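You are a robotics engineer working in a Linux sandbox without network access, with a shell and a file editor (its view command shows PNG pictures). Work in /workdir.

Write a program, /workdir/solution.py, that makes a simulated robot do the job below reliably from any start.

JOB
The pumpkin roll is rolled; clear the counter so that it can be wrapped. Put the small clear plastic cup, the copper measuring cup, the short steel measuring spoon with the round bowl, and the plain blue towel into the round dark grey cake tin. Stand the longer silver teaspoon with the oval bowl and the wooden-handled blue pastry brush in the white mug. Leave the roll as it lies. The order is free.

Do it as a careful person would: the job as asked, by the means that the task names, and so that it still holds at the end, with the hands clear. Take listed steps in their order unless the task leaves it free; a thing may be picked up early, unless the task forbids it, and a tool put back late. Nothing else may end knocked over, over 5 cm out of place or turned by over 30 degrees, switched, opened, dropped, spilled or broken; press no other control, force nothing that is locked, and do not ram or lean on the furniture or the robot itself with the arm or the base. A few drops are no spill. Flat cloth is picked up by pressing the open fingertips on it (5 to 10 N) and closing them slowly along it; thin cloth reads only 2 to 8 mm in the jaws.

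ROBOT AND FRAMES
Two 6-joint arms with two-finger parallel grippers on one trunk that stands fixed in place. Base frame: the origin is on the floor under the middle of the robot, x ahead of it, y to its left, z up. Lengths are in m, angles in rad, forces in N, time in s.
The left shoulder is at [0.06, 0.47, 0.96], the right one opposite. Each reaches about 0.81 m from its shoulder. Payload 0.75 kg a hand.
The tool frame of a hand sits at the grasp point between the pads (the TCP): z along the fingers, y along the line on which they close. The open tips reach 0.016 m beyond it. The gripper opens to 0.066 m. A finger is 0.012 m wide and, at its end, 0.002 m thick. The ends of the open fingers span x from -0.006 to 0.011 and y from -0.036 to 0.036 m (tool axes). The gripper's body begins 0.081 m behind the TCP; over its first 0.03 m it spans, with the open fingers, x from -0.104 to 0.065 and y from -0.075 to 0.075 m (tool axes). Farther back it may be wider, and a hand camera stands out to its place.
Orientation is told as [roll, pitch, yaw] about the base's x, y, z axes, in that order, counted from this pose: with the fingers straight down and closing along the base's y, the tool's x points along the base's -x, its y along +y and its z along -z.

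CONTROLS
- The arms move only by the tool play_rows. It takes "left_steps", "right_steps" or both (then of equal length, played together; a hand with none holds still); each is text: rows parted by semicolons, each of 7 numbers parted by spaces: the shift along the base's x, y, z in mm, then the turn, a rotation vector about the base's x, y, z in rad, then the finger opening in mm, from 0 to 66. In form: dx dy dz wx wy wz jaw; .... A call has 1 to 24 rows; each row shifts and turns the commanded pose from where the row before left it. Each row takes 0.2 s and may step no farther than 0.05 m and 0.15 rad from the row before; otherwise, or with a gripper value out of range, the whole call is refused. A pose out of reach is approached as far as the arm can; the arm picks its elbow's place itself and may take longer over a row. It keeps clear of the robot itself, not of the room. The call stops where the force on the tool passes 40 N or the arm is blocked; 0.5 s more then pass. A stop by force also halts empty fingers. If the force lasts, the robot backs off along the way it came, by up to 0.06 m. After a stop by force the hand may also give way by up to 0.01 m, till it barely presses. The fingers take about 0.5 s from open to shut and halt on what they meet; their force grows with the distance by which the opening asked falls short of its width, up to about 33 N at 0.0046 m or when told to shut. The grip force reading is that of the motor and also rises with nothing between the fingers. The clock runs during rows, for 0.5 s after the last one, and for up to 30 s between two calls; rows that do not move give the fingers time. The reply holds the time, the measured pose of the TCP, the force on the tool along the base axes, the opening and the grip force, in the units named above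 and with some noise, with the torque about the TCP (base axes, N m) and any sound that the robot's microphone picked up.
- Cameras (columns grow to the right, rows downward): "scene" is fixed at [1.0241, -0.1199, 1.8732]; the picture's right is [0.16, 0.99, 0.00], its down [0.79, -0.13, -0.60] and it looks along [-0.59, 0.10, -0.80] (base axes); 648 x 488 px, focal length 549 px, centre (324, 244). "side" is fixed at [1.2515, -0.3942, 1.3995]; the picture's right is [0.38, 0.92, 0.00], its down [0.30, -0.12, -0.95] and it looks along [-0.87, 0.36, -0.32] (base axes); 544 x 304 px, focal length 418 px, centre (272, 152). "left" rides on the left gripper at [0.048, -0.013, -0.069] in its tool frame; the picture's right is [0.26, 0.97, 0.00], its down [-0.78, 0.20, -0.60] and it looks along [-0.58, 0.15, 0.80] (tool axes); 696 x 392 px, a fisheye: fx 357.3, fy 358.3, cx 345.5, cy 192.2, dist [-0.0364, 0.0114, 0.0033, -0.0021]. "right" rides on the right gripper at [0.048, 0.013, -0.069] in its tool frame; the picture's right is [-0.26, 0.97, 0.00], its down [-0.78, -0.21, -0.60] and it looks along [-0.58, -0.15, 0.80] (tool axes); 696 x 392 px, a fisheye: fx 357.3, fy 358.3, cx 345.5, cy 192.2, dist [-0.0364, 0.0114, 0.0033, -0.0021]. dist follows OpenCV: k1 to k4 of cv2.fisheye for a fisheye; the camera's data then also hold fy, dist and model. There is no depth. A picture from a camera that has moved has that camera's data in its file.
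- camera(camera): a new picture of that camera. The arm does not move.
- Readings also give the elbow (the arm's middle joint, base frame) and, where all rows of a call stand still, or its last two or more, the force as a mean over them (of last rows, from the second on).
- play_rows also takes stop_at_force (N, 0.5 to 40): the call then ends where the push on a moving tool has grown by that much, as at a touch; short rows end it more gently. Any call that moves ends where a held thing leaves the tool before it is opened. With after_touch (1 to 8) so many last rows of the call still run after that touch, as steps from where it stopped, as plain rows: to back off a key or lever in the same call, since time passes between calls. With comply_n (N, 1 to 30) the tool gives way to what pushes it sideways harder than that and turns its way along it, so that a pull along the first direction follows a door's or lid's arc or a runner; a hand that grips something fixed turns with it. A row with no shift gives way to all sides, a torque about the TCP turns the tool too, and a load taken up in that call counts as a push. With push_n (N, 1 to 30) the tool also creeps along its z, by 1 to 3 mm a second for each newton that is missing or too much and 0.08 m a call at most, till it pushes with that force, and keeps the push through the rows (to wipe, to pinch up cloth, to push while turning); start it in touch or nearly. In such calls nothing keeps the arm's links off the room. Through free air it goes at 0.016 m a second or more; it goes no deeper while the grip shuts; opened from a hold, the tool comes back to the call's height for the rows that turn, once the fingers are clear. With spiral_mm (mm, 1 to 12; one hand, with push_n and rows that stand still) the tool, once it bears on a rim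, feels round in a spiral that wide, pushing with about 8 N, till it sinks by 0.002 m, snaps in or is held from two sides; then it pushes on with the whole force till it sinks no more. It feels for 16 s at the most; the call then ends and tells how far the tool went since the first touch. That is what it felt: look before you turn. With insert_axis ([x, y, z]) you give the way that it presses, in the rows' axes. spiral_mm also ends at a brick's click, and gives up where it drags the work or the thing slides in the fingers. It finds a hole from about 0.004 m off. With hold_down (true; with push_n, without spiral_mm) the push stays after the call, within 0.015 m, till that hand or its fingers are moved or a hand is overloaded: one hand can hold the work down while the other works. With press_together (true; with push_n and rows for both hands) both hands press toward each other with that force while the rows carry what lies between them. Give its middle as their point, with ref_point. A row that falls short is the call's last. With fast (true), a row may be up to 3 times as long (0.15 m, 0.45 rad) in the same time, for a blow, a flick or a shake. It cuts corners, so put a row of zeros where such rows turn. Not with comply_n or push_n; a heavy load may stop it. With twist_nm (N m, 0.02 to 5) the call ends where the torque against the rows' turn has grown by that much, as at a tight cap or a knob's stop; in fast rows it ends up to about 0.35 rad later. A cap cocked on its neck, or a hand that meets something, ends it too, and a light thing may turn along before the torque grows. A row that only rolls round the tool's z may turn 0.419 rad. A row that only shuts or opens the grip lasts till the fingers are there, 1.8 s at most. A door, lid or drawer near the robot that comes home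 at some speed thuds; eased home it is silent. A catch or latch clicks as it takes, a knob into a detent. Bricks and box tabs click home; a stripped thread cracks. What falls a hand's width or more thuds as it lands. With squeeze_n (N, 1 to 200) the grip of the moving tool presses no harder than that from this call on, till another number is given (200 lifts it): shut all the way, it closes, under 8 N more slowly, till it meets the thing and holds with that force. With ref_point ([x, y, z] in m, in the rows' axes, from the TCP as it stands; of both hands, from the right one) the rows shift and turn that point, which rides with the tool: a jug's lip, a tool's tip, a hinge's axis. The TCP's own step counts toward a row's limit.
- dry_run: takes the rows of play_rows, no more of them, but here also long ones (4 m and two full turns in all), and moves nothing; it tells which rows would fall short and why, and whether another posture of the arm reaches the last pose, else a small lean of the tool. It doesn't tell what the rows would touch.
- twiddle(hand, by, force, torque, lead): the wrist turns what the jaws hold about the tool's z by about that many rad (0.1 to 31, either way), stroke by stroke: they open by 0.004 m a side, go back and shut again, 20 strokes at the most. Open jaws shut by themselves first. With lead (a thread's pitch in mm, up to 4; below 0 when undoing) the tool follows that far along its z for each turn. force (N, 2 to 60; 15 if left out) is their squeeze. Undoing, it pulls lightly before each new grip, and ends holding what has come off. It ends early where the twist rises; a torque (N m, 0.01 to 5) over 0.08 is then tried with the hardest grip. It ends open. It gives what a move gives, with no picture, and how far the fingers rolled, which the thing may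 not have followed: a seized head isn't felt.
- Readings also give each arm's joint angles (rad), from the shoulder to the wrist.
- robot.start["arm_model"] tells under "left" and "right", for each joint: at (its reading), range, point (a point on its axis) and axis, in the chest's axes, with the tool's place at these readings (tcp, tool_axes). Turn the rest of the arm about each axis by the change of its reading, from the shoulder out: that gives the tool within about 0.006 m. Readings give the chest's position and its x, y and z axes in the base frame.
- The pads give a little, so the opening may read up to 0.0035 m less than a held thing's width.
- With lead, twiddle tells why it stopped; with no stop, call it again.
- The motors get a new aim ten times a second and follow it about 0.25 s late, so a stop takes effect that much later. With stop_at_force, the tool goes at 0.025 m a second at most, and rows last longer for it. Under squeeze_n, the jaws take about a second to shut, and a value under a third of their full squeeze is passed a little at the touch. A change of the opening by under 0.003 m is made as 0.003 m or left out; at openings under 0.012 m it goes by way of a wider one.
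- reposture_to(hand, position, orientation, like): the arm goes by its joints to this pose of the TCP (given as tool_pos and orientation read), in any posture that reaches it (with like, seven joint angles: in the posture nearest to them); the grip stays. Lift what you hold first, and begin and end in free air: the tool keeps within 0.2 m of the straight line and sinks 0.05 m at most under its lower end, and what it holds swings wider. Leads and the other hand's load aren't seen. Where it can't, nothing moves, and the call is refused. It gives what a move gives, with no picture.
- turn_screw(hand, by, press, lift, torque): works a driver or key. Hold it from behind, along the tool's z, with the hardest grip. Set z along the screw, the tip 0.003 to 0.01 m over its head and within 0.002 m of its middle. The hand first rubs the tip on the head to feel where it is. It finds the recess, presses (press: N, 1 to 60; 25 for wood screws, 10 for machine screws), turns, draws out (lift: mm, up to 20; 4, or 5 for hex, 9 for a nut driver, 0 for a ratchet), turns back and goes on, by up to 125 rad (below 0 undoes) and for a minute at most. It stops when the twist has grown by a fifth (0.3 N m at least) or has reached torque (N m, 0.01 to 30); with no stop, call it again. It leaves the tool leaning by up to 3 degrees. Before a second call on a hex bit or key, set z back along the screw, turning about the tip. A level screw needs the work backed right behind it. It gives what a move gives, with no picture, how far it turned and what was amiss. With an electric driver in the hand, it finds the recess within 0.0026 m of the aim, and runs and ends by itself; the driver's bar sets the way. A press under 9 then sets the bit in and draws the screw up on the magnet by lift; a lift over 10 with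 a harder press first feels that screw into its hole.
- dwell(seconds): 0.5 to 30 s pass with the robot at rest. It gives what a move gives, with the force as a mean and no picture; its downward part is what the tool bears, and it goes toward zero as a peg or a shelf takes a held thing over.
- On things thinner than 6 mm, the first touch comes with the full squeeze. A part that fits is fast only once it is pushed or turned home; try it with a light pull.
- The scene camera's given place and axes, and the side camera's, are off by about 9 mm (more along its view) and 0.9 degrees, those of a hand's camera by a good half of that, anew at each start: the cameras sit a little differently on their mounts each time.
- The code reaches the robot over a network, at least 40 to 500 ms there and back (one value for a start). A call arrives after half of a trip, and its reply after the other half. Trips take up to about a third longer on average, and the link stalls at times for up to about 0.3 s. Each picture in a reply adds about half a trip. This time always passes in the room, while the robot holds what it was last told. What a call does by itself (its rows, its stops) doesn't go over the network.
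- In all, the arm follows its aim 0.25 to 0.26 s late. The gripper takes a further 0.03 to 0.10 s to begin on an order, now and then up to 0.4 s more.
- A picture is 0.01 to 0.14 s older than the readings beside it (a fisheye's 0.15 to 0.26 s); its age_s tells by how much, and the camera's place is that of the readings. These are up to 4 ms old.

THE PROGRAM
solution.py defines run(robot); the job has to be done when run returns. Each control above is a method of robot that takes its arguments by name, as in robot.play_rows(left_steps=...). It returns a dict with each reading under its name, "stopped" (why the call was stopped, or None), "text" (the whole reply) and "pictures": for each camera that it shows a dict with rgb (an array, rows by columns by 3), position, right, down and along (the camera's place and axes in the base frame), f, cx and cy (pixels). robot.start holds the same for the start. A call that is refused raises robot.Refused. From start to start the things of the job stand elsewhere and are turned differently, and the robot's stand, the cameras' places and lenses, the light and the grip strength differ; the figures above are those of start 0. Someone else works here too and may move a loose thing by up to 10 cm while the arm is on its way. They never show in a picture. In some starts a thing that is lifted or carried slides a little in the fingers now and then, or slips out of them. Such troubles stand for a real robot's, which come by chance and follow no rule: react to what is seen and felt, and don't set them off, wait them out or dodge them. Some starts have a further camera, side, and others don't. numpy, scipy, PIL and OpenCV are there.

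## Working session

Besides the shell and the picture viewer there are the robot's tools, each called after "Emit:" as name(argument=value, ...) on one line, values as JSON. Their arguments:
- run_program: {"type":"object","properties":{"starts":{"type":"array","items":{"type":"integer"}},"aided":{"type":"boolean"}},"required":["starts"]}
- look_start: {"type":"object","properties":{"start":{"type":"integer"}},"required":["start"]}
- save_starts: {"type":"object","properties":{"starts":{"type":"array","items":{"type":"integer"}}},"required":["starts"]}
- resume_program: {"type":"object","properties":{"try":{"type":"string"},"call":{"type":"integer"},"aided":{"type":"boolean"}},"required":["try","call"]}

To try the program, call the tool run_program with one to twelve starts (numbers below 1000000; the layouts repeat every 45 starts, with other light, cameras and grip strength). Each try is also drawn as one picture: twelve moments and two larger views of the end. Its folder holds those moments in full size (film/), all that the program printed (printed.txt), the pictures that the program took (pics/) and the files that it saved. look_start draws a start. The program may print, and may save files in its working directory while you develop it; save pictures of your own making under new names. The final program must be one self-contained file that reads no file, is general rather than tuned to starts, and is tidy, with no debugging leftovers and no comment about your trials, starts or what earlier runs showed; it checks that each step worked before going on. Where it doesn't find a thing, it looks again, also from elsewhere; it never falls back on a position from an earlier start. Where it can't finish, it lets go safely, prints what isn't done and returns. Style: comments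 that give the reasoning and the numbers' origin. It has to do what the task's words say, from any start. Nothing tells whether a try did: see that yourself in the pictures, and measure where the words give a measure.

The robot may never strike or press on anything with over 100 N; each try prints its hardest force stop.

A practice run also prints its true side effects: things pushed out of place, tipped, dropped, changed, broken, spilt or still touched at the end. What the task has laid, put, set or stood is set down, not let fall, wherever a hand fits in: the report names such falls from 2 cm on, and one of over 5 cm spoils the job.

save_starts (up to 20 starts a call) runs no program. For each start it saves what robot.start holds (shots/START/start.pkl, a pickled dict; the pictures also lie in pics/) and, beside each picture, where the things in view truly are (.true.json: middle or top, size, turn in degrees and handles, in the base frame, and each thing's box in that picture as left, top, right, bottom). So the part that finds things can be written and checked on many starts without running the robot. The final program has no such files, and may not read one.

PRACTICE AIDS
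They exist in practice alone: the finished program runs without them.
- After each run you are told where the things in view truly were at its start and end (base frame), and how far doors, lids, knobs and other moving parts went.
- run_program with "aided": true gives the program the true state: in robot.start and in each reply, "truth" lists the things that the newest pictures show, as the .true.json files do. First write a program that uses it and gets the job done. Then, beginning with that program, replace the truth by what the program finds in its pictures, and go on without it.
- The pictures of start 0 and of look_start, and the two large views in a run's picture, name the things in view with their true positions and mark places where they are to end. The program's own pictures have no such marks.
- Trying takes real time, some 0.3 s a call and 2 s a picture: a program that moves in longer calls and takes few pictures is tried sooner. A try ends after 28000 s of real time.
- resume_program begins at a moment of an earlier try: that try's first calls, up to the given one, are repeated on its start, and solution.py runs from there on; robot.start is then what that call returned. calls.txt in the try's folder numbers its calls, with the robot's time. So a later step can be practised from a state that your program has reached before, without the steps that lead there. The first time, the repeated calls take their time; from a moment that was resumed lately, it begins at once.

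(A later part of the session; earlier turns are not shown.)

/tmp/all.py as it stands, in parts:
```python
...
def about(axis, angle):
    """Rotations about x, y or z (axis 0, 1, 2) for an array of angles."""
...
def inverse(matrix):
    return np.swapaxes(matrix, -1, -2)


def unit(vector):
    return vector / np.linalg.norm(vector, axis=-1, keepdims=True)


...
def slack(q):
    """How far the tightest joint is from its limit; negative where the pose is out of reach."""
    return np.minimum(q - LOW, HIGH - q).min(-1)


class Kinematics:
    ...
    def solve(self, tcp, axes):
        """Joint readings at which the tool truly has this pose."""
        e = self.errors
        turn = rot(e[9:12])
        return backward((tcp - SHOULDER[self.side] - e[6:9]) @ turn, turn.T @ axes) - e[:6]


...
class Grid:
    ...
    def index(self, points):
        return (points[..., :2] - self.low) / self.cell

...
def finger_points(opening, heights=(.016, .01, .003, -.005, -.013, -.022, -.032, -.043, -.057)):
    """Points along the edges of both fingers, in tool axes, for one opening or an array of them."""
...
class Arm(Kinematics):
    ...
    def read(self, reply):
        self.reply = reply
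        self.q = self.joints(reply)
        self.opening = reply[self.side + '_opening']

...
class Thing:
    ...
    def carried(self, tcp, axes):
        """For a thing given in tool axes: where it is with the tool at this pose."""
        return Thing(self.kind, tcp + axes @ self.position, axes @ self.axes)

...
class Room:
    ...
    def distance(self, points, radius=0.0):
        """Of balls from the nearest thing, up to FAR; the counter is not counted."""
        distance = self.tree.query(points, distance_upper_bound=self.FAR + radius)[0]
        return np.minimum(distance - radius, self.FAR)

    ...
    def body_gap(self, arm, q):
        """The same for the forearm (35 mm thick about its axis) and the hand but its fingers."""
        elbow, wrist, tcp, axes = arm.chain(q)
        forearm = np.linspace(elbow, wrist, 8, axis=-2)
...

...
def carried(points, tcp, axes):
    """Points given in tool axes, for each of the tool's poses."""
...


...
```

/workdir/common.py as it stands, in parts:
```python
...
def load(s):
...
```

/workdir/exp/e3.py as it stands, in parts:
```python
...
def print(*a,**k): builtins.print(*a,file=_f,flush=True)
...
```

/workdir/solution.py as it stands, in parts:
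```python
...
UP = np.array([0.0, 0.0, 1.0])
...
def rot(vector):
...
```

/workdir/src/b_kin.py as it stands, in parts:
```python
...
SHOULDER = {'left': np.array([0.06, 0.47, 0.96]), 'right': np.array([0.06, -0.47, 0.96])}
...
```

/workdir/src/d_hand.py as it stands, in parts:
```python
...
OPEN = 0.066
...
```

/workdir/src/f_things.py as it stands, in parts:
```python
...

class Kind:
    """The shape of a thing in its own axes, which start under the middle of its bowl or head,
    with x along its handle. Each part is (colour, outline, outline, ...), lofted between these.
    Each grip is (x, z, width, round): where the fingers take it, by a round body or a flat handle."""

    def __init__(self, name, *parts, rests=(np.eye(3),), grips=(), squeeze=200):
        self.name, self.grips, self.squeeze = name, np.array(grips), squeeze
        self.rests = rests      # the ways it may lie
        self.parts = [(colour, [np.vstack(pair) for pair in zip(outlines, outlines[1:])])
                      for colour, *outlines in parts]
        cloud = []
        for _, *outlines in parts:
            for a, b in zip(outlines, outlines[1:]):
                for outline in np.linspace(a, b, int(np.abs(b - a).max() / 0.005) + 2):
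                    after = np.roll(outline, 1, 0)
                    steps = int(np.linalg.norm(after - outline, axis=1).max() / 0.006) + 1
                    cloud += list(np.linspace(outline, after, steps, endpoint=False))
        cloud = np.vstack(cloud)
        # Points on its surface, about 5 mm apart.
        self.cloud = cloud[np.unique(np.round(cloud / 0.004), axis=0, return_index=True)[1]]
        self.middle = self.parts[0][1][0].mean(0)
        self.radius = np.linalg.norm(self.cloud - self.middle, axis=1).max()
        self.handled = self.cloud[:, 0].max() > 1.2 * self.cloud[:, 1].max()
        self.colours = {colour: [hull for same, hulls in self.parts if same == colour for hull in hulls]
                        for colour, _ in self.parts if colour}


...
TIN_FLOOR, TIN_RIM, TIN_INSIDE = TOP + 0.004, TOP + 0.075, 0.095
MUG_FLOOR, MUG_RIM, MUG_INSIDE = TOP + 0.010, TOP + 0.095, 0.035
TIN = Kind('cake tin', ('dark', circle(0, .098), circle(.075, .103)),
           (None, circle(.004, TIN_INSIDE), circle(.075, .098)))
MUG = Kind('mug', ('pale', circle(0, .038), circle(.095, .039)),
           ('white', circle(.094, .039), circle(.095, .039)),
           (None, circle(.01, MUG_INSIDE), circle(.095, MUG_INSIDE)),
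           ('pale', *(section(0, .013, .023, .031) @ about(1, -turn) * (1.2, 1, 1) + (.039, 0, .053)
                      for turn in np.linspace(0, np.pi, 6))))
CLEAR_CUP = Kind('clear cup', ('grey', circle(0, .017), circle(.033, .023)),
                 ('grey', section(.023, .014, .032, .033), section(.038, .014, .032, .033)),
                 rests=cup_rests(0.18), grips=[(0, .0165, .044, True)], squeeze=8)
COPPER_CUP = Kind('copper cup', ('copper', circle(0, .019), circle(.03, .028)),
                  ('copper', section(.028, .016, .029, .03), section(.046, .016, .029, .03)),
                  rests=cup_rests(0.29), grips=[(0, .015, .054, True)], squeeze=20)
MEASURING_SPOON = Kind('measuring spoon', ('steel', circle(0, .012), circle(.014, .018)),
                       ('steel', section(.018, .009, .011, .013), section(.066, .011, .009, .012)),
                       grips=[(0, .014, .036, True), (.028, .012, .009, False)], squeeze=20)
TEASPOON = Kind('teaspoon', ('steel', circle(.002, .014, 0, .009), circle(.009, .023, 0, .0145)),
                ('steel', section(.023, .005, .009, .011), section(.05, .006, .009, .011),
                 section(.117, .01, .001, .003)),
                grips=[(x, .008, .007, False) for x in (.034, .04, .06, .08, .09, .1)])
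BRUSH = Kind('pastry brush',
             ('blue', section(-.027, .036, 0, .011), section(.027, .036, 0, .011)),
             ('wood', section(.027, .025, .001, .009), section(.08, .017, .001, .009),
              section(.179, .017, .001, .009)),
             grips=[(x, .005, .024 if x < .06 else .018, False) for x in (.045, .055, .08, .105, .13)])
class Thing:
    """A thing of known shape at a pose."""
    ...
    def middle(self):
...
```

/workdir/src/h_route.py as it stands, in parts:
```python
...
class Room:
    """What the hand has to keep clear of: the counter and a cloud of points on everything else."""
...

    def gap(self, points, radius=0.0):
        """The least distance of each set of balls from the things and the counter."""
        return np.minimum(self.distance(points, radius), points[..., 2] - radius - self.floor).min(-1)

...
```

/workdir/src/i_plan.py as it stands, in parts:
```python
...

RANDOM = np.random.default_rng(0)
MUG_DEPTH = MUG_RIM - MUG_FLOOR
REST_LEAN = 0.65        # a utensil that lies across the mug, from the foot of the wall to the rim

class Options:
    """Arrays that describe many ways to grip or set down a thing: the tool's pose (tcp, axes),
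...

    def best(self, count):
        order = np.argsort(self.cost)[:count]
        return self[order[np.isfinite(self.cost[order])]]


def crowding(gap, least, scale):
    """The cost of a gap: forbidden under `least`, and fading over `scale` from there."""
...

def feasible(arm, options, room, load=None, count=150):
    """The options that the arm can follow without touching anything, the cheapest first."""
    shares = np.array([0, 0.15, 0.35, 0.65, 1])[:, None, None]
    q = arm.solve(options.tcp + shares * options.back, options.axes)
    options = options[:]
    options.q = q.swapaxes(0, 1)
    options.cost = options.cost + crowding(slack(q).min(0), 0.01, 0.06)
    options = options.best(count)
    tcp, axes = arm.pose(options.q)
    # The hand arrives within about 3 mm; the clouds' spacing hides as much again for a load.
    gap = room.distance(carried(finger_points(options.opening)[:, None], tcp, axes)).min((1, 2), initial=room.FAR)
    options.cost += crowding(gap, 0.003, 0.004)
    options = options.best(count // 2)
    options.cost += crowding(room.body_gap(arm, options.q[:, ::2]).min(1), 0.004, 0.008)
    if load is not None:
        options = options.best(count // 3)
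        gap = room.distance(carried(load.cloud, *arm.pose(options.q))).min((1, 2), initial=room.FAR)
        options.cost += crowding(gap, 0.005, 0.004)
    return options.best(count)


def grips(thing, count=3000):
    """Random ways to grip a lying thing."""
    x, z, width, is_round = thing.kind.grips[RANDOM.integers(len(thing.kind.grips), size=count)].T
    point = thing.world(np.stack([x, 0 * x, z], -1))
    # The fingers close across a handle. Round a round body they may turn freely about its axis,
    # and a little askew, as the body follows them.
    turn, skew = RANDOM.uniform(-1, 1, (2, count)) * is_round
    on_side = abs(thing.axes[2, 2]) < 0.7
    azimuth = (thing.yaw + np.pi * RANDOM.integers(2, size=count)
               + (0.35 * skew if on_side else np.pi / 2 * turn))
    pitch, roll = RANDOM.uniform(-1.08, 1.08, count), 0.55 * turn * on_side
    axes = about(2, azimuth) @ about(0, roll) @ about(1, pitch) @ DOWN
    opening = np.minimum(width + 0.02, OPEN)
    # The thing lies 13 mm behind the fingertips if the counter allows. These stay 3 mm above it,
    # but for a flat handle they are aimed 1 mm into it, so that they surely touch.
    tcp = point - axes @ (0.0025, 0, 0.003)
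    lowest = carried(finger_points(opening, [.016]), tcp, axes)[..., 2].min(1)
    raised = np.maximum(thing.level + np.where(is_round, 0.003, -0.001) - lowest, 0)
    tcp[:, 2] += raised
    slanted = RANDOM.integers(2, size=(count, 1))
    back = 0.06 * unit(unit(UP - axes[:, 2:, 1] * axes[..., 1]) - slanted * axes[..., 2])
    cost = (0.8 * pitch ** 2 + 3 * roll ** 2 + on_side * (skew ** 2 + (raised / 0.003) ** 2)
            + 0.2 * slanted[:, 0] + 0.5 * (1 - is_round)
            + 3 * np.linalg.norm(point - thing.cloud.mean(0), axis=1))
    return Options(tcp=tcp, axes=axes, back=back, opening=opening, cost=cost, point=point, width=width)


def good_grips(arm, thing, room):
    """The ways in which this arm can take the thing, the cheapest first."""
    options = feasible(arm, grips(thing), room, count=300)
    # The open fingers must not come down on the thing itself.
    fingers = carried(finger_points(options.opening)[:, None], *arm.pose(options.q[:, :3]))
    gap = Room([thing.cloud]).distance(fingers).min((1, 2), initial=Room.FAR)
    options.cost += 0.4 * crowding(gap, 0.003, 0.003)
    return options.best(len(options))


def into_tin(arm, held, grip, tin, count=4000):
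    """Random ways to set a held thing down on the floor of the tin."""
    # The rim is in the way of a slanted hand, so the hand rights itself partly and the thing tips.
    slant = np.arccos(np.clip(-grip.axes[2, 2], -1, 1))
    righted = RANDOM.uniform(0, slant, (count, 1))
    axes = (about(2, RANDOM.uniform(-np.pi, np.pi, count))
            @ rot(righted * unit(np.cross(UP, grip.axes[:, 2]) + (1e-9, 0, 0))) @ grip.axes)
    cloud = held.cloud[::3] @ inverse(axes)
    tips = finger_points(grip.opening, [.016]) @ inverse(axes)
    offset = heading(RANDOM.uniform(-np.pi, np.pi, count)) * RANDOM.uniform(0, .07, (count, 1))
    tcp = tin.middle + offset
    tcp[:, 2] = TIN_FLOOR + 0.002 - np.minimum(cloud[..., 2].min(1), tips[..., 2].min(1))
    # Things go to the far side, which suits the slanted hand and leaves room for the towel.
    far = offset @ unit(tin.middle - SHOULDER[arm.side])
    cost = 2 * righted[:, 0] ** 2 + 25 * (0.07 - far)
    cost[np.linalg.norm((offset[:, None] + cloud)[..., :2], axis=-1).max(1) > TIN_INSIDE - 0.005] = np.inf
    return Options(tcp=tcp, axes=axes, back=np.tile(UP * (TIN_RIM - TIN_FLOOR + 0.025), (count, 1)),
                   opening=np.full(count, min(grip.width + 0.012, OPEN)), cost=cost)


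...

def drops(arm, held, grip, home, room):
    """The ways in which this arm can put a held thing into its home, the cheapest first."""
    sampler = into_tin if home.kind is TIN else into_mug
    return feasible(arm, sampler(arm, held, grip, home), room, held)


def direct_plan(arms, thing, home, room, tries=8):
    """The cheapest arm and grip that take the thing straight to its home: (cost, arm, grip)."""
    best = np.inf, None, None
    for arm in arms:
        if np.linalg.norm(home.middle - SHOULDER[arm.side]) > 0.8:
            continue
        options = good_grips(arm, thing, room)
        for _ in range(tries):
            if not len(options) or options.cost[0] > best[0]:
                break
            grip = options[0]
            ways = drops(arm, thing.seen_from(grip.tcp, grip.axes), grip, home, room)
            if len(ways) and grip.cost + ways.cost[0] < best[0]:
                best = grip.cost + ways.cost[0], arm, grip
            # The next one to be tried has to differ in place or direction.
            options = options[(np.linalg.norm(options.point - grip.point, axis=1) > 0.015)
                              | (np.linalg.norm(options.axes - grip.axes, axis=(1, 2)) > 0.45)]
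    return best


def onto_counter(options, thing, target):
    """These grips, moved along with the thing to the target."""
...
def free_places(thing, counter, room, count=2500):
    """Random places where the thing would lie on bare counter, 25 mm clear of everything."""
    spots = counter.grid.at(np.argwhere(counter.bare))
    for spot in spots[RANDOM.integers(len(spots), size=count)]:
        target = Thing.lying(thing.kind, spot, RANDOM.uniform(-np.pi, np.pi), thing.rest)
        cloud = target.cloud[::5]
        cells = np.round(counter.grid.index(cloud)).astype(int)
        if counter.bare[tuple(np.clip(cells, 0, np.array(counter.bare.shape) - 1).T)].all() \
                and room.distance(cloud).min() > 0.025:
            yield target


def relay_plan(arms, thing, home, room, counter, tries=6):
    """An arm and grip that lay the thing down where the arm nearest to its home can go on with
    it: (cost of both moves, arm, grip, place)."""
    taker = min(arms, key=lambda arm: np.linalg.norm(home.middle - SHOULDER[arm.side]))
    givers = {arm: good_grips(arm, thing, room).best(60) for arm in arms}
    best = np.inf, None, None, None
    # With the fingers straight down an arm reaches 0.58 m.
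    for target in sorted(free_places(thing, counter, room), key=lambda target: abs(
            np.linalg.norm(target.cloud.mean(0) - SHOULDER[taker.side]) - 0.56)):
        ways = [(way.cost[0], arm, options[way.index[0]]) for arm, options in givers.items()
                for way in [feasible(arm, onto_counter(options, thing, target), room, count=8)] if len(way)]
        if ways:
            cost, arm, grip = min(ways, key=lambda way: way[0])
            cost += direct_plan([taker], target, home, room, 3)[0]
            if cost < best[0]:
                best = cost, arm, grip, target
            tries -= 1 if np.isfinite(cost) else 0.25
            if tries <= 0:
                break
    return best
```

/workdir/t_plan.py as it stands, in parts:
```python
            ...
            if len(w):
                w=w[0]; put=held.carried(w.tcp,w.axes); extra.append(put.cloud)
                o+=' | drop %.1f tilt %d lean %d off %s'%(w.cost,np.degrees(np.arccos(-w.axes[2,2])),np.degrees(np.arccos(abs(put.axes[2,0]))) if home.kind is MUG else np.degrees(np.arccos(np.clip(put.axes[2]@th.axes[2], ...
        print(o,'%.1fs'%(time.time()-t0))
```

```bash
cd /workdir && python - <<'E'
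p='/workdir/src/i_plan.py'; s=open(p).read()
old=s[s.index("def feasible("):s.index("def grips(")]
s=s.replace(old,'''def feasible(arm, options, room, load=None, count=40):
    """The options that the arm can follow without touching anything, the cheapest first."""
    shares = np.array([0, 0.15, 0.35, 0.65, 1])[:, None, None]
    options = options[np.isfinite(options.cost)]
    options.q = arm.solve(options.tcp + shares * options.back, options.axes).swapaxes(0, 1)
    options.cost = options.cost + crowding(slack(options.q).min(1), 0.01, 0.06)
    options = options.best(40 * count)

    def touching(options, stations, every):
        """The hand arrives within about 3 mm; the clouds' spacing hides 2 mm more of a load."""
        pose = arm.pose(options.q[:, stations])
        cost = 0
        for points, least in (finger_points(options.opening)[:, None], 0.003), (load, 0.005):
            if points is not None:
                gap = room.distance(carried(points[..., ::every, :], *pose))
                cost += crowding(gap.min((1, 2), initial=room.FAR), least, 0.004)
        return cost

    # A first sifting by a few points at the lowest pose saves most of the work.
    options = options[np.argsort(options.cost + touching(options, [0], 11))[:3 * count]]
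    options.cost += crowding(room.body_gap(arm, options.q[:, ::2]).min(1), 0.004, 0.008)
    options = options.best(count)
    options.cost += touching(options, range(5), 1)
    return options.best(count)


''')
s=s.replace("room, count=300)","room, count=120)").replace("home), room, held)","home), room, held.cloud)")
open(p,'w').write(s)
E
timeout -s INT 300 python -u t_plan.py 0 3 4 6 10 19 2>&1 | tail -50
```

```text
start 0
  clear cup      5.4 left tilt 31 x 0.000 gap-cost 4.5 | drop 1.0 tilt 22 lean 8 off [ 0.033 -0.015] 2.9s
  copper cup     4.5 left tilt 36 x 0.000 gap-cost 1.1 | drop 3.8 tilt 14 lean 21 off [0.002 0.032] 4.0s
  measuring spoo 5.8 left tilt 43 x 0.000 gap-cost 1.5 | drop 3.5 tilt 0 lean 42 off [-0.016 -0.049] 2.5s
  pastry brush   4.6 right tilt 28 x 0.055 gap-cost 0.9 | drop 4.1 tilt 73 lean 24 off [-0.031  0.   ] 2.1s
  teaspoon       inf  RELAY inf 18.7s
start 3
  clear cup      2.9 left tilt 15 x 0.000 gap-cost 1.6 | drop 1.2 tilt 14 lean 0 off [ 0.029 -0.029] 2.9s
  copper cup     3.2 left tilt 34 x 0.000 gap-cost 0.8 | drop 3.1 tilt 24 lean 10 off [0.029 0.042] 4.8s
  measuring spoo inf  RELAY 5.5 left tilt  2 x 0.000 gap-cost 0.3 -> [0.5  0.15] -91 then left tilt 38 x 0.000 gap-cost 0.8 | drop 6.0 tilt 13 lean 25 off [-0.033 -0.016] 19.6s
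  pastry brush   4.6 right tilt 15 x 0.055 gap-cost 1.0 | drop 3.6 tilt 61 lean 24 off [-0.016  0.024] 2.8s
  teaspoon       inf  RELAY inf 19.8s
start 4
  clear cup      2.4 left tilt  8 x 0.000 gap-cost 1.0 | drop 1.5 tilt 0 lean 8 off [ 0.037 -0.009] 3.1s
  copper cup     5.6 left tilt 38 x 0.000 gap-cost 1.0 | drop 4.1 tilt 16 lean 21 off [-0.01 -0.05] 5.0s
  measuring spoo 4.1 left tilt 24 x 0.000 gap-cost 0.4 | drop 4.6 tilt 9 lean 15 off [-0.002  0.036] 2.9s
  pastry brush   5.5 left tilt 15 x 0.080 gap-cost 0.8 | drop 5.2 tilt 79 lean 11 off [0.004 0.009] 4.1s
  teaspoon       inf  RELAY inf 7.1s
start 6
  clear cup      19.5 left tilt 38 x 0.000 gap-cost 18.3 RELAY 7.5 right tilt 56 x 0.000 gap-cost 5.4 -> [0.41 0.04] -179 then left tilt 32 x 0.000 gap-cost 0.5 | drop 0.9 tilt 23 lean 9 off [ 0.038 -0.035] 20.9s
  copper cup     7.6 left tilt 57 x 0.000 gap-cost 3.5 | drop 3.5 tilt 20 lean 36 off [-0.003  0.017] 1.6s
  measuring spoo 6.9 left tilt 40 x 0.000 gap-cost 3.0 | drop 4.4 tilt 16 lean 23 off [0.035 0.05 ] 2.2s
  pastry brush   4.5 right tilt  8 x 0.105 gap-cost 0.9 | drop 3.5 tilt 75 lean 23 off [0.022 0.002] 4.1s
  teaspoon       inf  RELAY inf 17.9s
start 10
  clear cup      14.1 left tilt 34 x 0.000 gap-cost 12.8 RELAY 21.2 left tilt 33 x 0.000 gap-cost 15.7 -> [0.62 0.15] -86 then left tilt 26 x 0.000 gap-cost 3.9 | drop 1.3 tilt 15 lean 11 off [ 0.028 -0.017] 12.3s
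  copper cup     5.7 left tilt 51 x 0.000 gap-cost 2.0 | drop 3.8 tilt 7 lean 43 off [-0.001  0.029] 2.9s
  measuring spoo 6.2 left tilt 40 x 0.000 gap-cost 2.6 | drop 3.6 tilt 15 lean 24 off [-0.023 -0.046] 3.0s
  pastry brush   5.6 right tilt 36 x 0.045 gap-cost 2.1 | drop 3.9 tilt 80 lean 28 off [-0.033  0.012] 1.2s
  teaspoon       inf  RELAY inf 15.4s
start 19
  clear cup      17.9 left tilt 39 x 0.000 gap-cost 16.7 RELAY 3.9 right tilt 35 x 0.000 gap-cost 2.3 -> [ 0.38 -0.07] -32 then left tilt 40 x 0.000 gap-cost 0.6 | drop 1.0 tilt 35 lean 4 off [ 0.035 -0.045] 20.6s
  copper cup     5.4 left tilt 52 x 0.000 gap-cost 2.8 | drop 3.4 tilt 27 lean 24 off [0.023 0.03 ] 1.8s
  measuring spoo 6.2 left tilt 23 x 0.000 gap-cost 1.5 | drop 3.2 tilt 10 lean 13 off [-0.028 -0.009] 3.3s
  pastry brush   4.8 right tilt 32 x 0.055 gap-cost 1.0 3.3s
  teaspoon       4.4 right tilt  7 x 0.080 gap-cost 0.8 | drop 3.4 tilt 73 lean 24 off [ 0.01  -0.007] 2.9s
```

```bash
cd /workdir && python - <<'E'
p='/workdir/src/i_plan.py'; s=open(p).read()
old=s[s.index("def into_tin("):s.index("def direct_plan(")]
s=s.replace(old,'''def into_tin(choices, arm, held, grip, tin):
    """Ways to set a held thing down on the floor of the tin, one for each row of choices."""
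    count = len(choices)
    # The rim is in the way of a slanted hand, so the hand rights itself partly and the thing tips.
    righted = np.arccos(np.clip(-grip.axes[2, 2], -1, 1)) * np.abs(choices[:, :1])
    axes = (about(2, np.pi * choices[:, 1])
            @ rot(righted * unit(np.cross(UP, grip.axes[:, 2]) + (1e-9, 0, 0))) @ grip.axes)
    cloud = np.vstack([held.cloud[::3], finger_points(grip.opening, [.016])]) @ inverse(axes)
    offset = 0.07 * choices[:, 2:5] * (1, 1, 0)
    tcp = tin.middle + offset
    tcp[:, 2] = TIN_FLOOR + 0.002 - cloud[..., 2].min(1)
    # Things go to the wall, and rather to the far one, which suits a slanted hand. That leaves
    # room for the next ones.
    cost = (1.5 * righted[:, 0] ** 2 + 3 - 30 * np.linalg.norm(offset, axis=1)
            - 10 * offset @ unit(tin.middle - SHOULDER[arm.side]))
    cost[np.linalg.norm((offset[:, None] + cloud)[..., :2], axis=-1).max(1) > TIN_INSIDE - 0.005] = np.inf
    return Options(tcp=tcp, axes=axes, back=np.tile(UP * (TIN_RIM - TIN_FLOOR + 0.025), (count, 1)),
                   opening=np.full(count, min(grip.width + 0.012, OPEN)), cost=cost)


def standing(kind, end, foot, top, spin):
    """Position and axes of a utensil whose head (end = 1) or handle (end = -1) stands at `foot`
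    and which leans from there through `top`."""
    x, y, z = np.moveaxis(top - foot, -1, 0)
    azimuth, lean = np.arctan2(y, x), np.arctan2(np.hypot(x, y), z)
    axes = about(2, azimuth) @ about(1, lean) @ about(2, spin - azimuth) @ about(1, -end * np.pi / 2)
    return foot - axes @ (end * (end * kind.cloud[:, 0]).min(), 0, 0.005), axes


def lower_end(held):
    """The end of a held utensil that lies farther from the fingers goes down."""
    return 1 if -held.position @ held.axes[:, 0] > np.mean(held.kind.span) else -1


def into_mug(choices, arm, held, grip, mug):
    """Ways to stand a held utensil on the floor of the mug, one for each row of choices."""
    count, end = len(choices), lower_end(held)
    offsets = 0.028 * choices[:, :4].reshape(-1, 2, 2)
    foot, top = (np.c_[mug.middle[:2] + offsets[:, i], np.full(count, z)]
                 for i, z in enumerate((MUG_FLOOR + 0.007, MUG_RIM)))
    position, turned = standing(held.kind, end, foot, top, np.pi * choices[:, 4])
    axes = turned @ held.axes.T
    # Let go, it sinks against the rim; the less it has to sink the better.
    lever = np.abs(held.kind.cloud[:, 0].mean() - held.kind.span[end < 0])
    sinking = lever * (unit(top - foot)[:, 2] - np.cos(REST_LEAN))
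    cost = (sinking / 0.01) ** 2 + 2 * np.maximum(axes[:, 2, 2] + 0.4, 0)
    cost[np.linalg.norm(offsets, axis=-1).max(1) > 0.028] = np.inf
    # The foot comes in halfway between the two and goes on toward the wall as it sinks.
    return Options(tcp=position - axes @ held.position, axes=axes, cost=cost,
                   back=1.3 * (top - foot) * (0.5, 0.5, 1), opening=np.full(count, grip.width + 0.016))


def drops(arm, held, grip, home, room, spreads=(0.15, 0.05)):
    """The ways in which this arm can put a held thing into its home, the cheapest first: random
    ones, and then others ever nearer to the best of them."""
    choices = RANDOM.uniform(-1, 1, (3000 if home.kind is TIN else 20000, 5))
    for spread in *spreads, 0:
        options = (into_tin if home.kind is TIN else into_mug)(choices, arm, held, grip, home)
        options.choices = choices
        options = feasible(arm, options, room, held.cloud)
        if not len(options):
            break
        best = options.choices[:5]
        choices = np.vstack([best, RANDOM.choice(best, 600) + RANDOM.normal(0, spread, (600, 5))])
    return options


''')
s=s.replace("grip, home, room)\n            if len(ways) and","grip, home, room, [0.1])\n            if len(ways) and")
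s=s.replace("options.best(40 * count)","options.best(100 * count)")
s=s.replace("""               + (0.35 * skew if on_side else np.pi / 2 * turn))""","""               + (0.8 * skew if on_side else np.pi / 2 * turn))""")
s=s.replace("""    # and a little askew, as the body follows them.""","""    # and on a cup that lies on its side they may close askew, up to across its corners.""")
s=s.replace("    opening = np.minimum(width + 0.02, OPEN)\n","    width += 0.01 * np.abs(skew) * on_side\n    opening = np.minimum(width + 0.02, OPEN)\n")
s=s.replace("on_side * (skew ** 2 +","on_side * (1.5 * skew ** 2 +")
s=s.replace("tries=8","tries=5").replace("if not len(options) or options.cost[0] > best[0]:","if not len(options) or options.cost[0] + 2 > best[0]:")
s=s.replace("return foot - axes @ (end * (end * kind.cloud[:, 0]).min(), 0, 0.005), axes","return foot - axes @ (kind.span[end < 0], 0, 0.005), axes")
open(p,'w').write(s)
p='/workdir/src/f_things.py'; s=open(p).read()
s=s.replace("        self.handled = self.cloud[:, 0].max()","        self.span = self.cloud[:, 0].min(), self.cloud[:, 0].max()\n        self.handled = self.span[1]")
open(p,'w').write(s)
E
python - <<'E'
p='/workdir/t_plan.py'; s=open(p).read()
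s=s.replace("put=held.carried(w.tcp,w.axes); extra.append(put.cloud)","""put=held.carried(w.tcp,w.axes)
                if home.kind is MUG:
                    e=lower_end(held); u=unit(put.axes[:,0]*e*(1,1,0)); m=home.middle*(1,1,0)
                    extra.append(Thing(th.kind,*standing(th.kind,e,m-.032*u+UP*(MUG_FLOOR+.003),m+.031*u+UP*MUG_RIM,np.arctan2(u[1],u[0]))).cloud); o+=' end %d'%e
                else: extra.append(put.cloud)""")
open(p,'w').write(s)
E
timeout -s INT 500 python -u t_plan.py 0 3 4 6 10 19 2>&1 | tail -50
```

```text
start 0
  clear cup      5.0 left tilt 27 x 0.000 gap-cost 3.3 | drop 1.7 tilt 15 lean 11 off [ 0.036 -0.037] 3.9s
  copper cup     3.1 left tilt 42 x 0.000 gap-cost 1.0 | drop 1.9 tilt 23 lean 19 off [0.024 0.041] 3.9s
  measuring spoo 3.8 left tilt  5 x 0.028 gap-cost 1.1 | drop 4.0 tilt 0 lean 5 off [-0.037 -0.029] 4.3s
  pastry brush   4.8 left tilt 19 x 0.055 gap-cost 0.8 end -1 | drop 4.7 tilt 80 lean 27 off [-0.006  0.033] 4.7s
  teaspoon       inf  RELAY inf 17.0s
start 3
  clear cup      3.8 left tilt 20 x 0.000 gap-cost 1.7 | drop 1.9 tilt 15 lean 4 off [ 0.049 -0.023] 2.5s
  copper cup     3.1 left tilt 42 x 0.000 gap-cost 0.9 | drop 2.1 tilt 22 lean 19 off [0.016 0.046] 4.4s
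  measuring spoo 4.0 left tilt  3 x 0.000 gap-cost 0.2 4.1s
  pastry brush   6.2 left tilt  8 x 0.055 gap-cost 1.0 end -1 | drop 5.2 tilt 94 lean 23 off [-0.029  0.002] 5.5s
  teaspoon       inf  RELAY 7.2 left tilt 12 x 0.040 gap-cost 0.7 -> [0.38 0.04] -63 then right tilt  8 x 0.100 gap-cost 1.7 end 1 | drop 3.8 tilt 81 lean 17 off [0.017 0.015] 22.2s
start 4
  clear cup      4.2 left tilt 10 x 0.000 gap-cost 0.9 | drop 3.9 tilt 5 lean 4 off [ 0.044 -0.032] 7.1s
  copper cup     2.7 left tilt 26 x 0.000 gap-cost 0.6 | drop 2.0 tilt 20 lean 6 off [0.016 0.044] 5.2s
  measuring spoo 4.4 left tilt  0 x 0.000 gap-cost 0.2 2.9s
  pastry brush   5.2 left tilt  9 x 0.105 gap-cost 0.8 end 1 | drop 4.4 tilt 94 lean 17 off [-0.011  0.012] 4.2s
  teaspoon       inf  RELAY inf 12.8s
start 6
  clear cup      7.5 left tilt 47 x 0.000 gap-cost 5.2 | drop 2.0 tilt 16 lean 30 off [ 0.032 -0.043] 3.6s
  copper cup     5.3 left tilt 54 x 0.000 gap-cost 3.0 | drop 2.1 tilt 28 lean 26 off [0.029 0.041] 3.1s
  measuring spoo 5.6 left tilt 41 x 0.000 gap-cost 2.7 | drop 3.1 tilt 12 lean 29 off [-0.025 -0.035] 2.5s
  pastry brush   3.8 right tilt  7 x 0.105 gap-cost 0.9 end 1 | drop 3.5 tilt 73 lean 24 off [0.015 0.017] 6.6s
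  teaspoon       inf  RELAY inf 20.8s
start 10
  clear cup      7.1 left tilt 46 x 0.000 gap-cost 5.7 | drop 1.4 tilt 33 lean 13 off [ 0.048 -0.019] 2.5s
  copper cup     4.5 left tilt 49 x 0.000 gap-cost 1.8 | drop 2.5 tilt 23 lean 25 off [0.008 0.051] 3.9s
  measuring spoo 5.1 left tilt 25 x 0.000 gap-cost 1.9 | drop 2.9 tilt 20 lean 5 off [-0.01  -0.044] 5.1s
  pastry brush   inf  RELAY 6.6 right tilt 38 x 0.045 gap-cost 2.1 -> [ 0.49 -0.02] 54 then right tilt 40 x 0.055 gap-cost 1.2 13.2s
  teaspoon       inf  RELAY inf 14.2s
start 19
  clear cup      12.7 left tilt 42 x 0.000 gap-cost 11.2 RELAY 4.2 right tilt 40 x 0.000 gap-cost 2.4 -> [ 0.38 -0.08] -53 then left tilt 28 x 0.000 gap-cost 0.6 | drop 1.2 tilt 27 lean 0 off [ 0.044 -0.031] 11.7s
  copper cup     5.1 left tilt 53 x 0.000 gap-cost 2.6 | drop 2.4 tilt 27 lean 26 off [0.024 0.045] 2.9s
  measuring spoo 3.5 left tilt 26 x 0.000 gap-cost 1.1 | drop 2.4 tilt 16 lean 9 off [-0.025 -0.031] 2.0s
  pastry brush   inf  RELAY 4.5 right tilt 30 x 0.055 gap-cost 1.0 -> [ 0.4  -0.09] 5 then right tilt  8 x 0.055 gap-cost 0.7 30.5s
  teaspoon       2.8 right tilt  8 x 0.080 gap-cost 0.8 end 1 | drop 1.9 tilt 72 lean 26 off [ 0.01  -0.002] 3.0s
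```

```bash
cd /workdir && python - <<'E'
p='/workdir/src/f_things.py'; s=open(p).read()
old=s[s.index("        cloud = np.vstack(cloud)\n"):s.index("        self.middle = ")]
s=s.replace(old,"        self.cloud = spread_out(np.vstack(cloud), 0.004)\n")
s=s.replace("class Kind:",'''def spread_out(points, spacing):
    """Points no nearer to one another than `spacing`, each the farthest from those before it,
    so that the first few already outline the shape."""
    chosen, distance = [], np.linalg.norm(points - points.mean(0), axis=1) + 1
    while distance.max() > spacing:
        chosen.append(points[distance.argmax()])
        distance = np.minimum(distance, np.linalg.norm(points - chosen[-1], axis=1))
    return np.array(chosen)


class Kind:''')
s=s.replace("int(np.abs(b - a).max() / 0.005) + 2","int(np.abs(b - a).max() / 0.004) + 2").replace(".max() / 0.006) + 1",".max() / 0.004) + 1").replace("np.vstack(cloud), 0.004)","np.vstack(cloud), 0.0035)")
open(p,'w').write(s)
p='/workdir/src/i_plan.py'; s=open(p).read()
old=s[s.index("    def best(self, count):"):s.index("def grips(")]
s=s.replace(old,'''    def best(self, count, limit=FORBIDDEN):
        order = np.argsort(self.cost)[:count]
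        return self[order[self.cost[order] < limit]]


def crowding(gap, least, scale):
    """The cost of a gap: forbidden under `least`, and fading over `scale` from there."""
    return 3 * np.exp(np.minimum((least - gap) / scale, 5)) + FORBIDDEN * (gap < least)


def appraise(arm, options, room, load=None, count=40):
    """The most promising options, with the cost of coming near the arm's limits or anything else."""
    shares = np.array([0, 0.15, 0.35, 0.65, 1])[:, None, None]
    options = options[options.cost < FORBIDDEN]
    options.q = arm.solve(options.tcp + shares * options.back, options.axes).swapaxes(0, 1)
    options.cost = options.cost + crowding(slack(options.q).min(1), 0.01, 0.06)
    options = options.best(60 * count)

    def touching(options, stations, few):
        """The hand arrives within about 3 mm; the clouds' spacing hides 2 mm more of a load."""
        pose = arm.pose(options.q[:, stations])
        fingers = finger_points(options.opening)[:, None, ::7 if few else 1]
        cost = crowding(room.least(carried(fingers, *pose)), 0.003, 0.004)
        if load is not None:
            cost += crowding(room.least(carried(load[:30 if few else None], *pose)), 0.005, 0.004)
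        return cost

    # A first sifting by a few points saves most of the work.
    options = options[np.argsort(options.cost + touching(options, [0], True))[:8 * count]]
    options.cost += crowding(room.body_gap(arm, options.q[:, 0]), 0.004, 0.008)
    options = options[np.argsort(options.cost + touching(options, [0, 2, 3], True))[:count]]
    options.cost += touching(options, range(5), False)
    options.cost += crowding(room.body_gap(arm, options.q[:, 2:]).min(1), 0.004, 0.002)
    return options.best(count, np.inf)


''')
s=s.replace("RANDOM = np.random.default_rng(0)\n","RANDOM = np.random.default_rng(0)\nFORBIDDEN = 50          # a cost; an easy move costs 1 to 3\n")
s=s.replace("feasible(arm, grips","appraise(arm, grips").replace("feasible(arm, options, room, held","appraise(arm, options, room, held").replace("feasible(arm, onto_counter(options, thing, target), room, count=8)]","appraise(arm, onto_counter(options, thing, target), room, count=8).best(1)]")
s=s.replace("""    gap = Room([thing.cloud]).distance(fingers).min((1, 2), initial=Room.FAR)
    options.cost += 0.4 * crowding(gap, 0.003, 0.003)""","""    options.cost += crowding(Room([thing.cloud]).least(fingers), 0.003, 0.002)""")
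s=s.replace("RANDOM.normal(0, spread, (600, 5))])\n    return options\n","RANDOM.normal(0, spread, (600, 5))])\n    return options.best(1)\n")
s=s.replace("held.cloud[::3]","held.cloud[:80]").replace("target.cloud[::5]","target.cloud[:40]")
s=s.replace("else 20000, 5)","else 12000, 5)").replace("room, [0.1])","room, [0.12])")
s=s.replace("""    # Let go, it sinks against the rim;""","""    cloud = carried(held.kind.cloud[:60], position - mug.middle * (1, 1, 0), turned)
    wall = MUG_INSIDE - (np.linalg.norm(cloud[..., :2], axis=-1) * (cloud[..., 2] < MUG_RIM)).max(1)
    # Let go, it sinks against the rim;""")
s=s.replace("cost[np.linalg.norm(offsets, axis=-1).max(1) > 0.028] = np.inf","cost[wall < 0.005] = np.inf")
open(p,'w').write(s)
p='/workdir/src/h_route.py'; s=open(p).read()
s=s.replace('''    def gap(self, points, radius=0.0):''','''    def least(self, points):
        """The least distance for each entry of the first axis."""
        return self.distance(points).min(tuple(range(1, points.ndim - 1)))

    def gap(self, points, radius=0.0):''')
open(p,'w').write(s)
E
time python -c "
from dev import *
print([(k.name,len(k.cloud)) for k in (TIN,MUG,CLEAR_CUP,COPPER_CUP,MEASURING_SPOON,TEASPOON,BRUSH)])"
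timeout -s INT 500 python -u t_plan.py 0 3 4 6 10 19 2>&1 | tail -50
```

```text
[('cake tin', 6048), ('mug', 1646), ('clear cup', 221), ('copper cup', 254), ('measuring spoon', 145), ('teaspoon', 118), ('pastry brush', 679)]
start 0
  clear cup      5.2 left tilt 27 x 0.000 gap-cost 3.5 | drop 1.7 tilt 16 lean 11 off [ 0.038 -0.037] 6.9s
  copper cup     3.2 left tilt 42 x 0.000 gap-cost 1.2 | drop 1.9 tilt 22 lean 20 off [0.018 0.044] 5.9s
  measuring spoo 3.7 left tilt 11 x 0.000 gap-cost 0.6 | drop 2.8 tilt 9 lean 2 off [-0.028 -0.027] 9.2s
  pastry brush   4.6 right tilt 25 x 0.055 gap-cost 0.8 end -1 | drop 3.5 tilt 90 lean 26 off [-0.017 -0.035] 5.6s
  teaspoon       inf  RELAY inf 35.0s
start 3
  clear cup      3.3 left tilt 15 x 0.000 gap-cost 1.6 | drop 1.7 tilt 13 lean 2 off [ 0.037 -0.03 ] 6.2s
  copper cup     3.0 left tilt 31 x 0.000 gap-cost 1.0 | drop 2.1 tilt 16 lean 14 off [0.014 0.043] 6.2s
  measuring spoo 3.1 left tilt  0 x 0.000 gap-cost 0.2 | drop 2.9 tilt 0 lean 0 off [-0.018 -0.03 ] 10.7s
  pastry brush   4.7 right tilt 15 x 0.055 gap-cost 1.0 end -1 | drop 3.6 tilt 56 lean 26 off [-0.011  0.038] 6.3s
  teaspoon       inf  RELAY 9.9 left tilt 11 x 0.040 gap-cost 0.7 -> [0.36 0.04] -53 then right tilt 30 x 0.080 gap-cost 1.1 end 1 | drop 4.1 tilt 55 lean 9 off [0.023 0.003] 38.2s
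start 4
  clear cup      3.0 left tilt 12 x 0.000 gap-cost 1.1 | drop 1.9 tilt 12 lean 0 off [ 0.041 -0.023] 8.7s
  copper cup     3.1 left tilt 30 x 0.000 gap-cost 0.9 | drop 2.1 tilt 14 lean 16 off [0.014 0.042] 10.1s
  measuring spoo 3.6 left tilt  6 x 0.000 gap-cost 0.2 | drop 3.2 tilt 1 lean 4 off [-0.033 -0.016] 10.2s
  pastry brush   4.1 left tilt  9 x 0.105 gap-cost 0.8 end 1 | drop 3.3 tilt 86 lean 6 off [-0.004  0.002] 7.5s
  teaspoon       inf  RELAY inf 22.0s
start 6
  clear cup      9.3 left tilt 36 x 0.000 gap-cost 8.0 RELAY 7.9 right tilt 54 x 0.000 gap-cost 5.5 -> [0.42 0.04] -147 then left tilt 14 x 0.000 gap-cost 0.3 | drop 1.6 tilt 14 lean 0 off [ 0.039 -0.022] 41.7s
  copper cup     6.6 left tilt 57 x 0.000 gap-cost 3.5 | drop 2.7 tilt 26 lean 30 off [-0.035 -0.044] 6.8s
  measuring spoo 4.0 left tilt 31 x 0.000 gap-cost 1.7 | drop 2.1 tilt 24 lean 7 off [0.007 0.045] 4.9s
  pastry brush   3.4 right tilt  2 x 0.080 gap-cost 0.8 end 1 | drop 2.4 tilt 71 lean 21 off [ 0.014 -0.002] 7.5s
  teaspoon       inf  RELAY inf 60.0s
start 10
  clear cup      7.7 left tilt 35 x 0.000 gap-cost 6.4 | drop 1.3 tilt 31 lean 3 off [ 0.043 -0.024] 8.4s
  copper cup     4.6 left tilt 49 x 0.000 gap-cost 2.0 | drop 2.3 tilt 28 lean 21 off [0.01  0.053] 6.7s
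  measuring spoo 3.8 left tilt 20 x 0.000 gap-cost 1.0 | drop 3.0 tilt 3 lean 17 off [-0.029 -0.015] 7.4s
  pastry brush   5.7 right tilt 35 x 0.045 gap-cost 2.2 end -1 | drop 3.1 tilt 81 lean 27 off [-0.039  0.01 ] 5.1s
  teaspoon       inf  RELAY 8.2 left tilt  0 x 0.040 gap-cost 0.7 -> [0.46 0.12] -110 then right tilt 25 x 0.100 gap-cost 1.0 end 1 | drop 3.8 tilt 65 lean 13 off [-0.013 -0.017] 30.9s
start 19
  clear cup      9.8 left tilt 42 x 0.000 gap-cost 8.2 RELAY 4.3 right tilt 31 x 0.000 gap-cost 2.6 -> [ 0.37 -0.08] 141 then left tilt 34 x 0.000 gap-cost 0.5 | drop 1.2 tilt 25 lean 8 off [ 0.05  -0.028] 34.1s
  copper cup     5.1 left tilt 54 x 0.000 gap-cost 2.8 | drop 2.4 tilt 25 lean 29 off [0.024 0.047] 7.8s
  measuring spoo 3.8 left tilt 31 x 0.000 gap-cost 1.5 | drop 2.2 tilt 29 lean 2 off [-0.03  -0.039] 6.3s
  pastry brush   4.1 right tilt 29 x 0.055 gap-cost 1.0 end -1 | drop 2.9 tilt 33 lean 27 off [0.036 0.018] 3.3s
  teaspoon       6.5 right tilt  7 x 0.080 gap-cost 0.8 end 1 | drop 5.4 tilt 90 lean 9 off [ 0.008 -0.015] 4.1s
real	0m2.083s
user	0m2.045s
sys	0m0.085s
```

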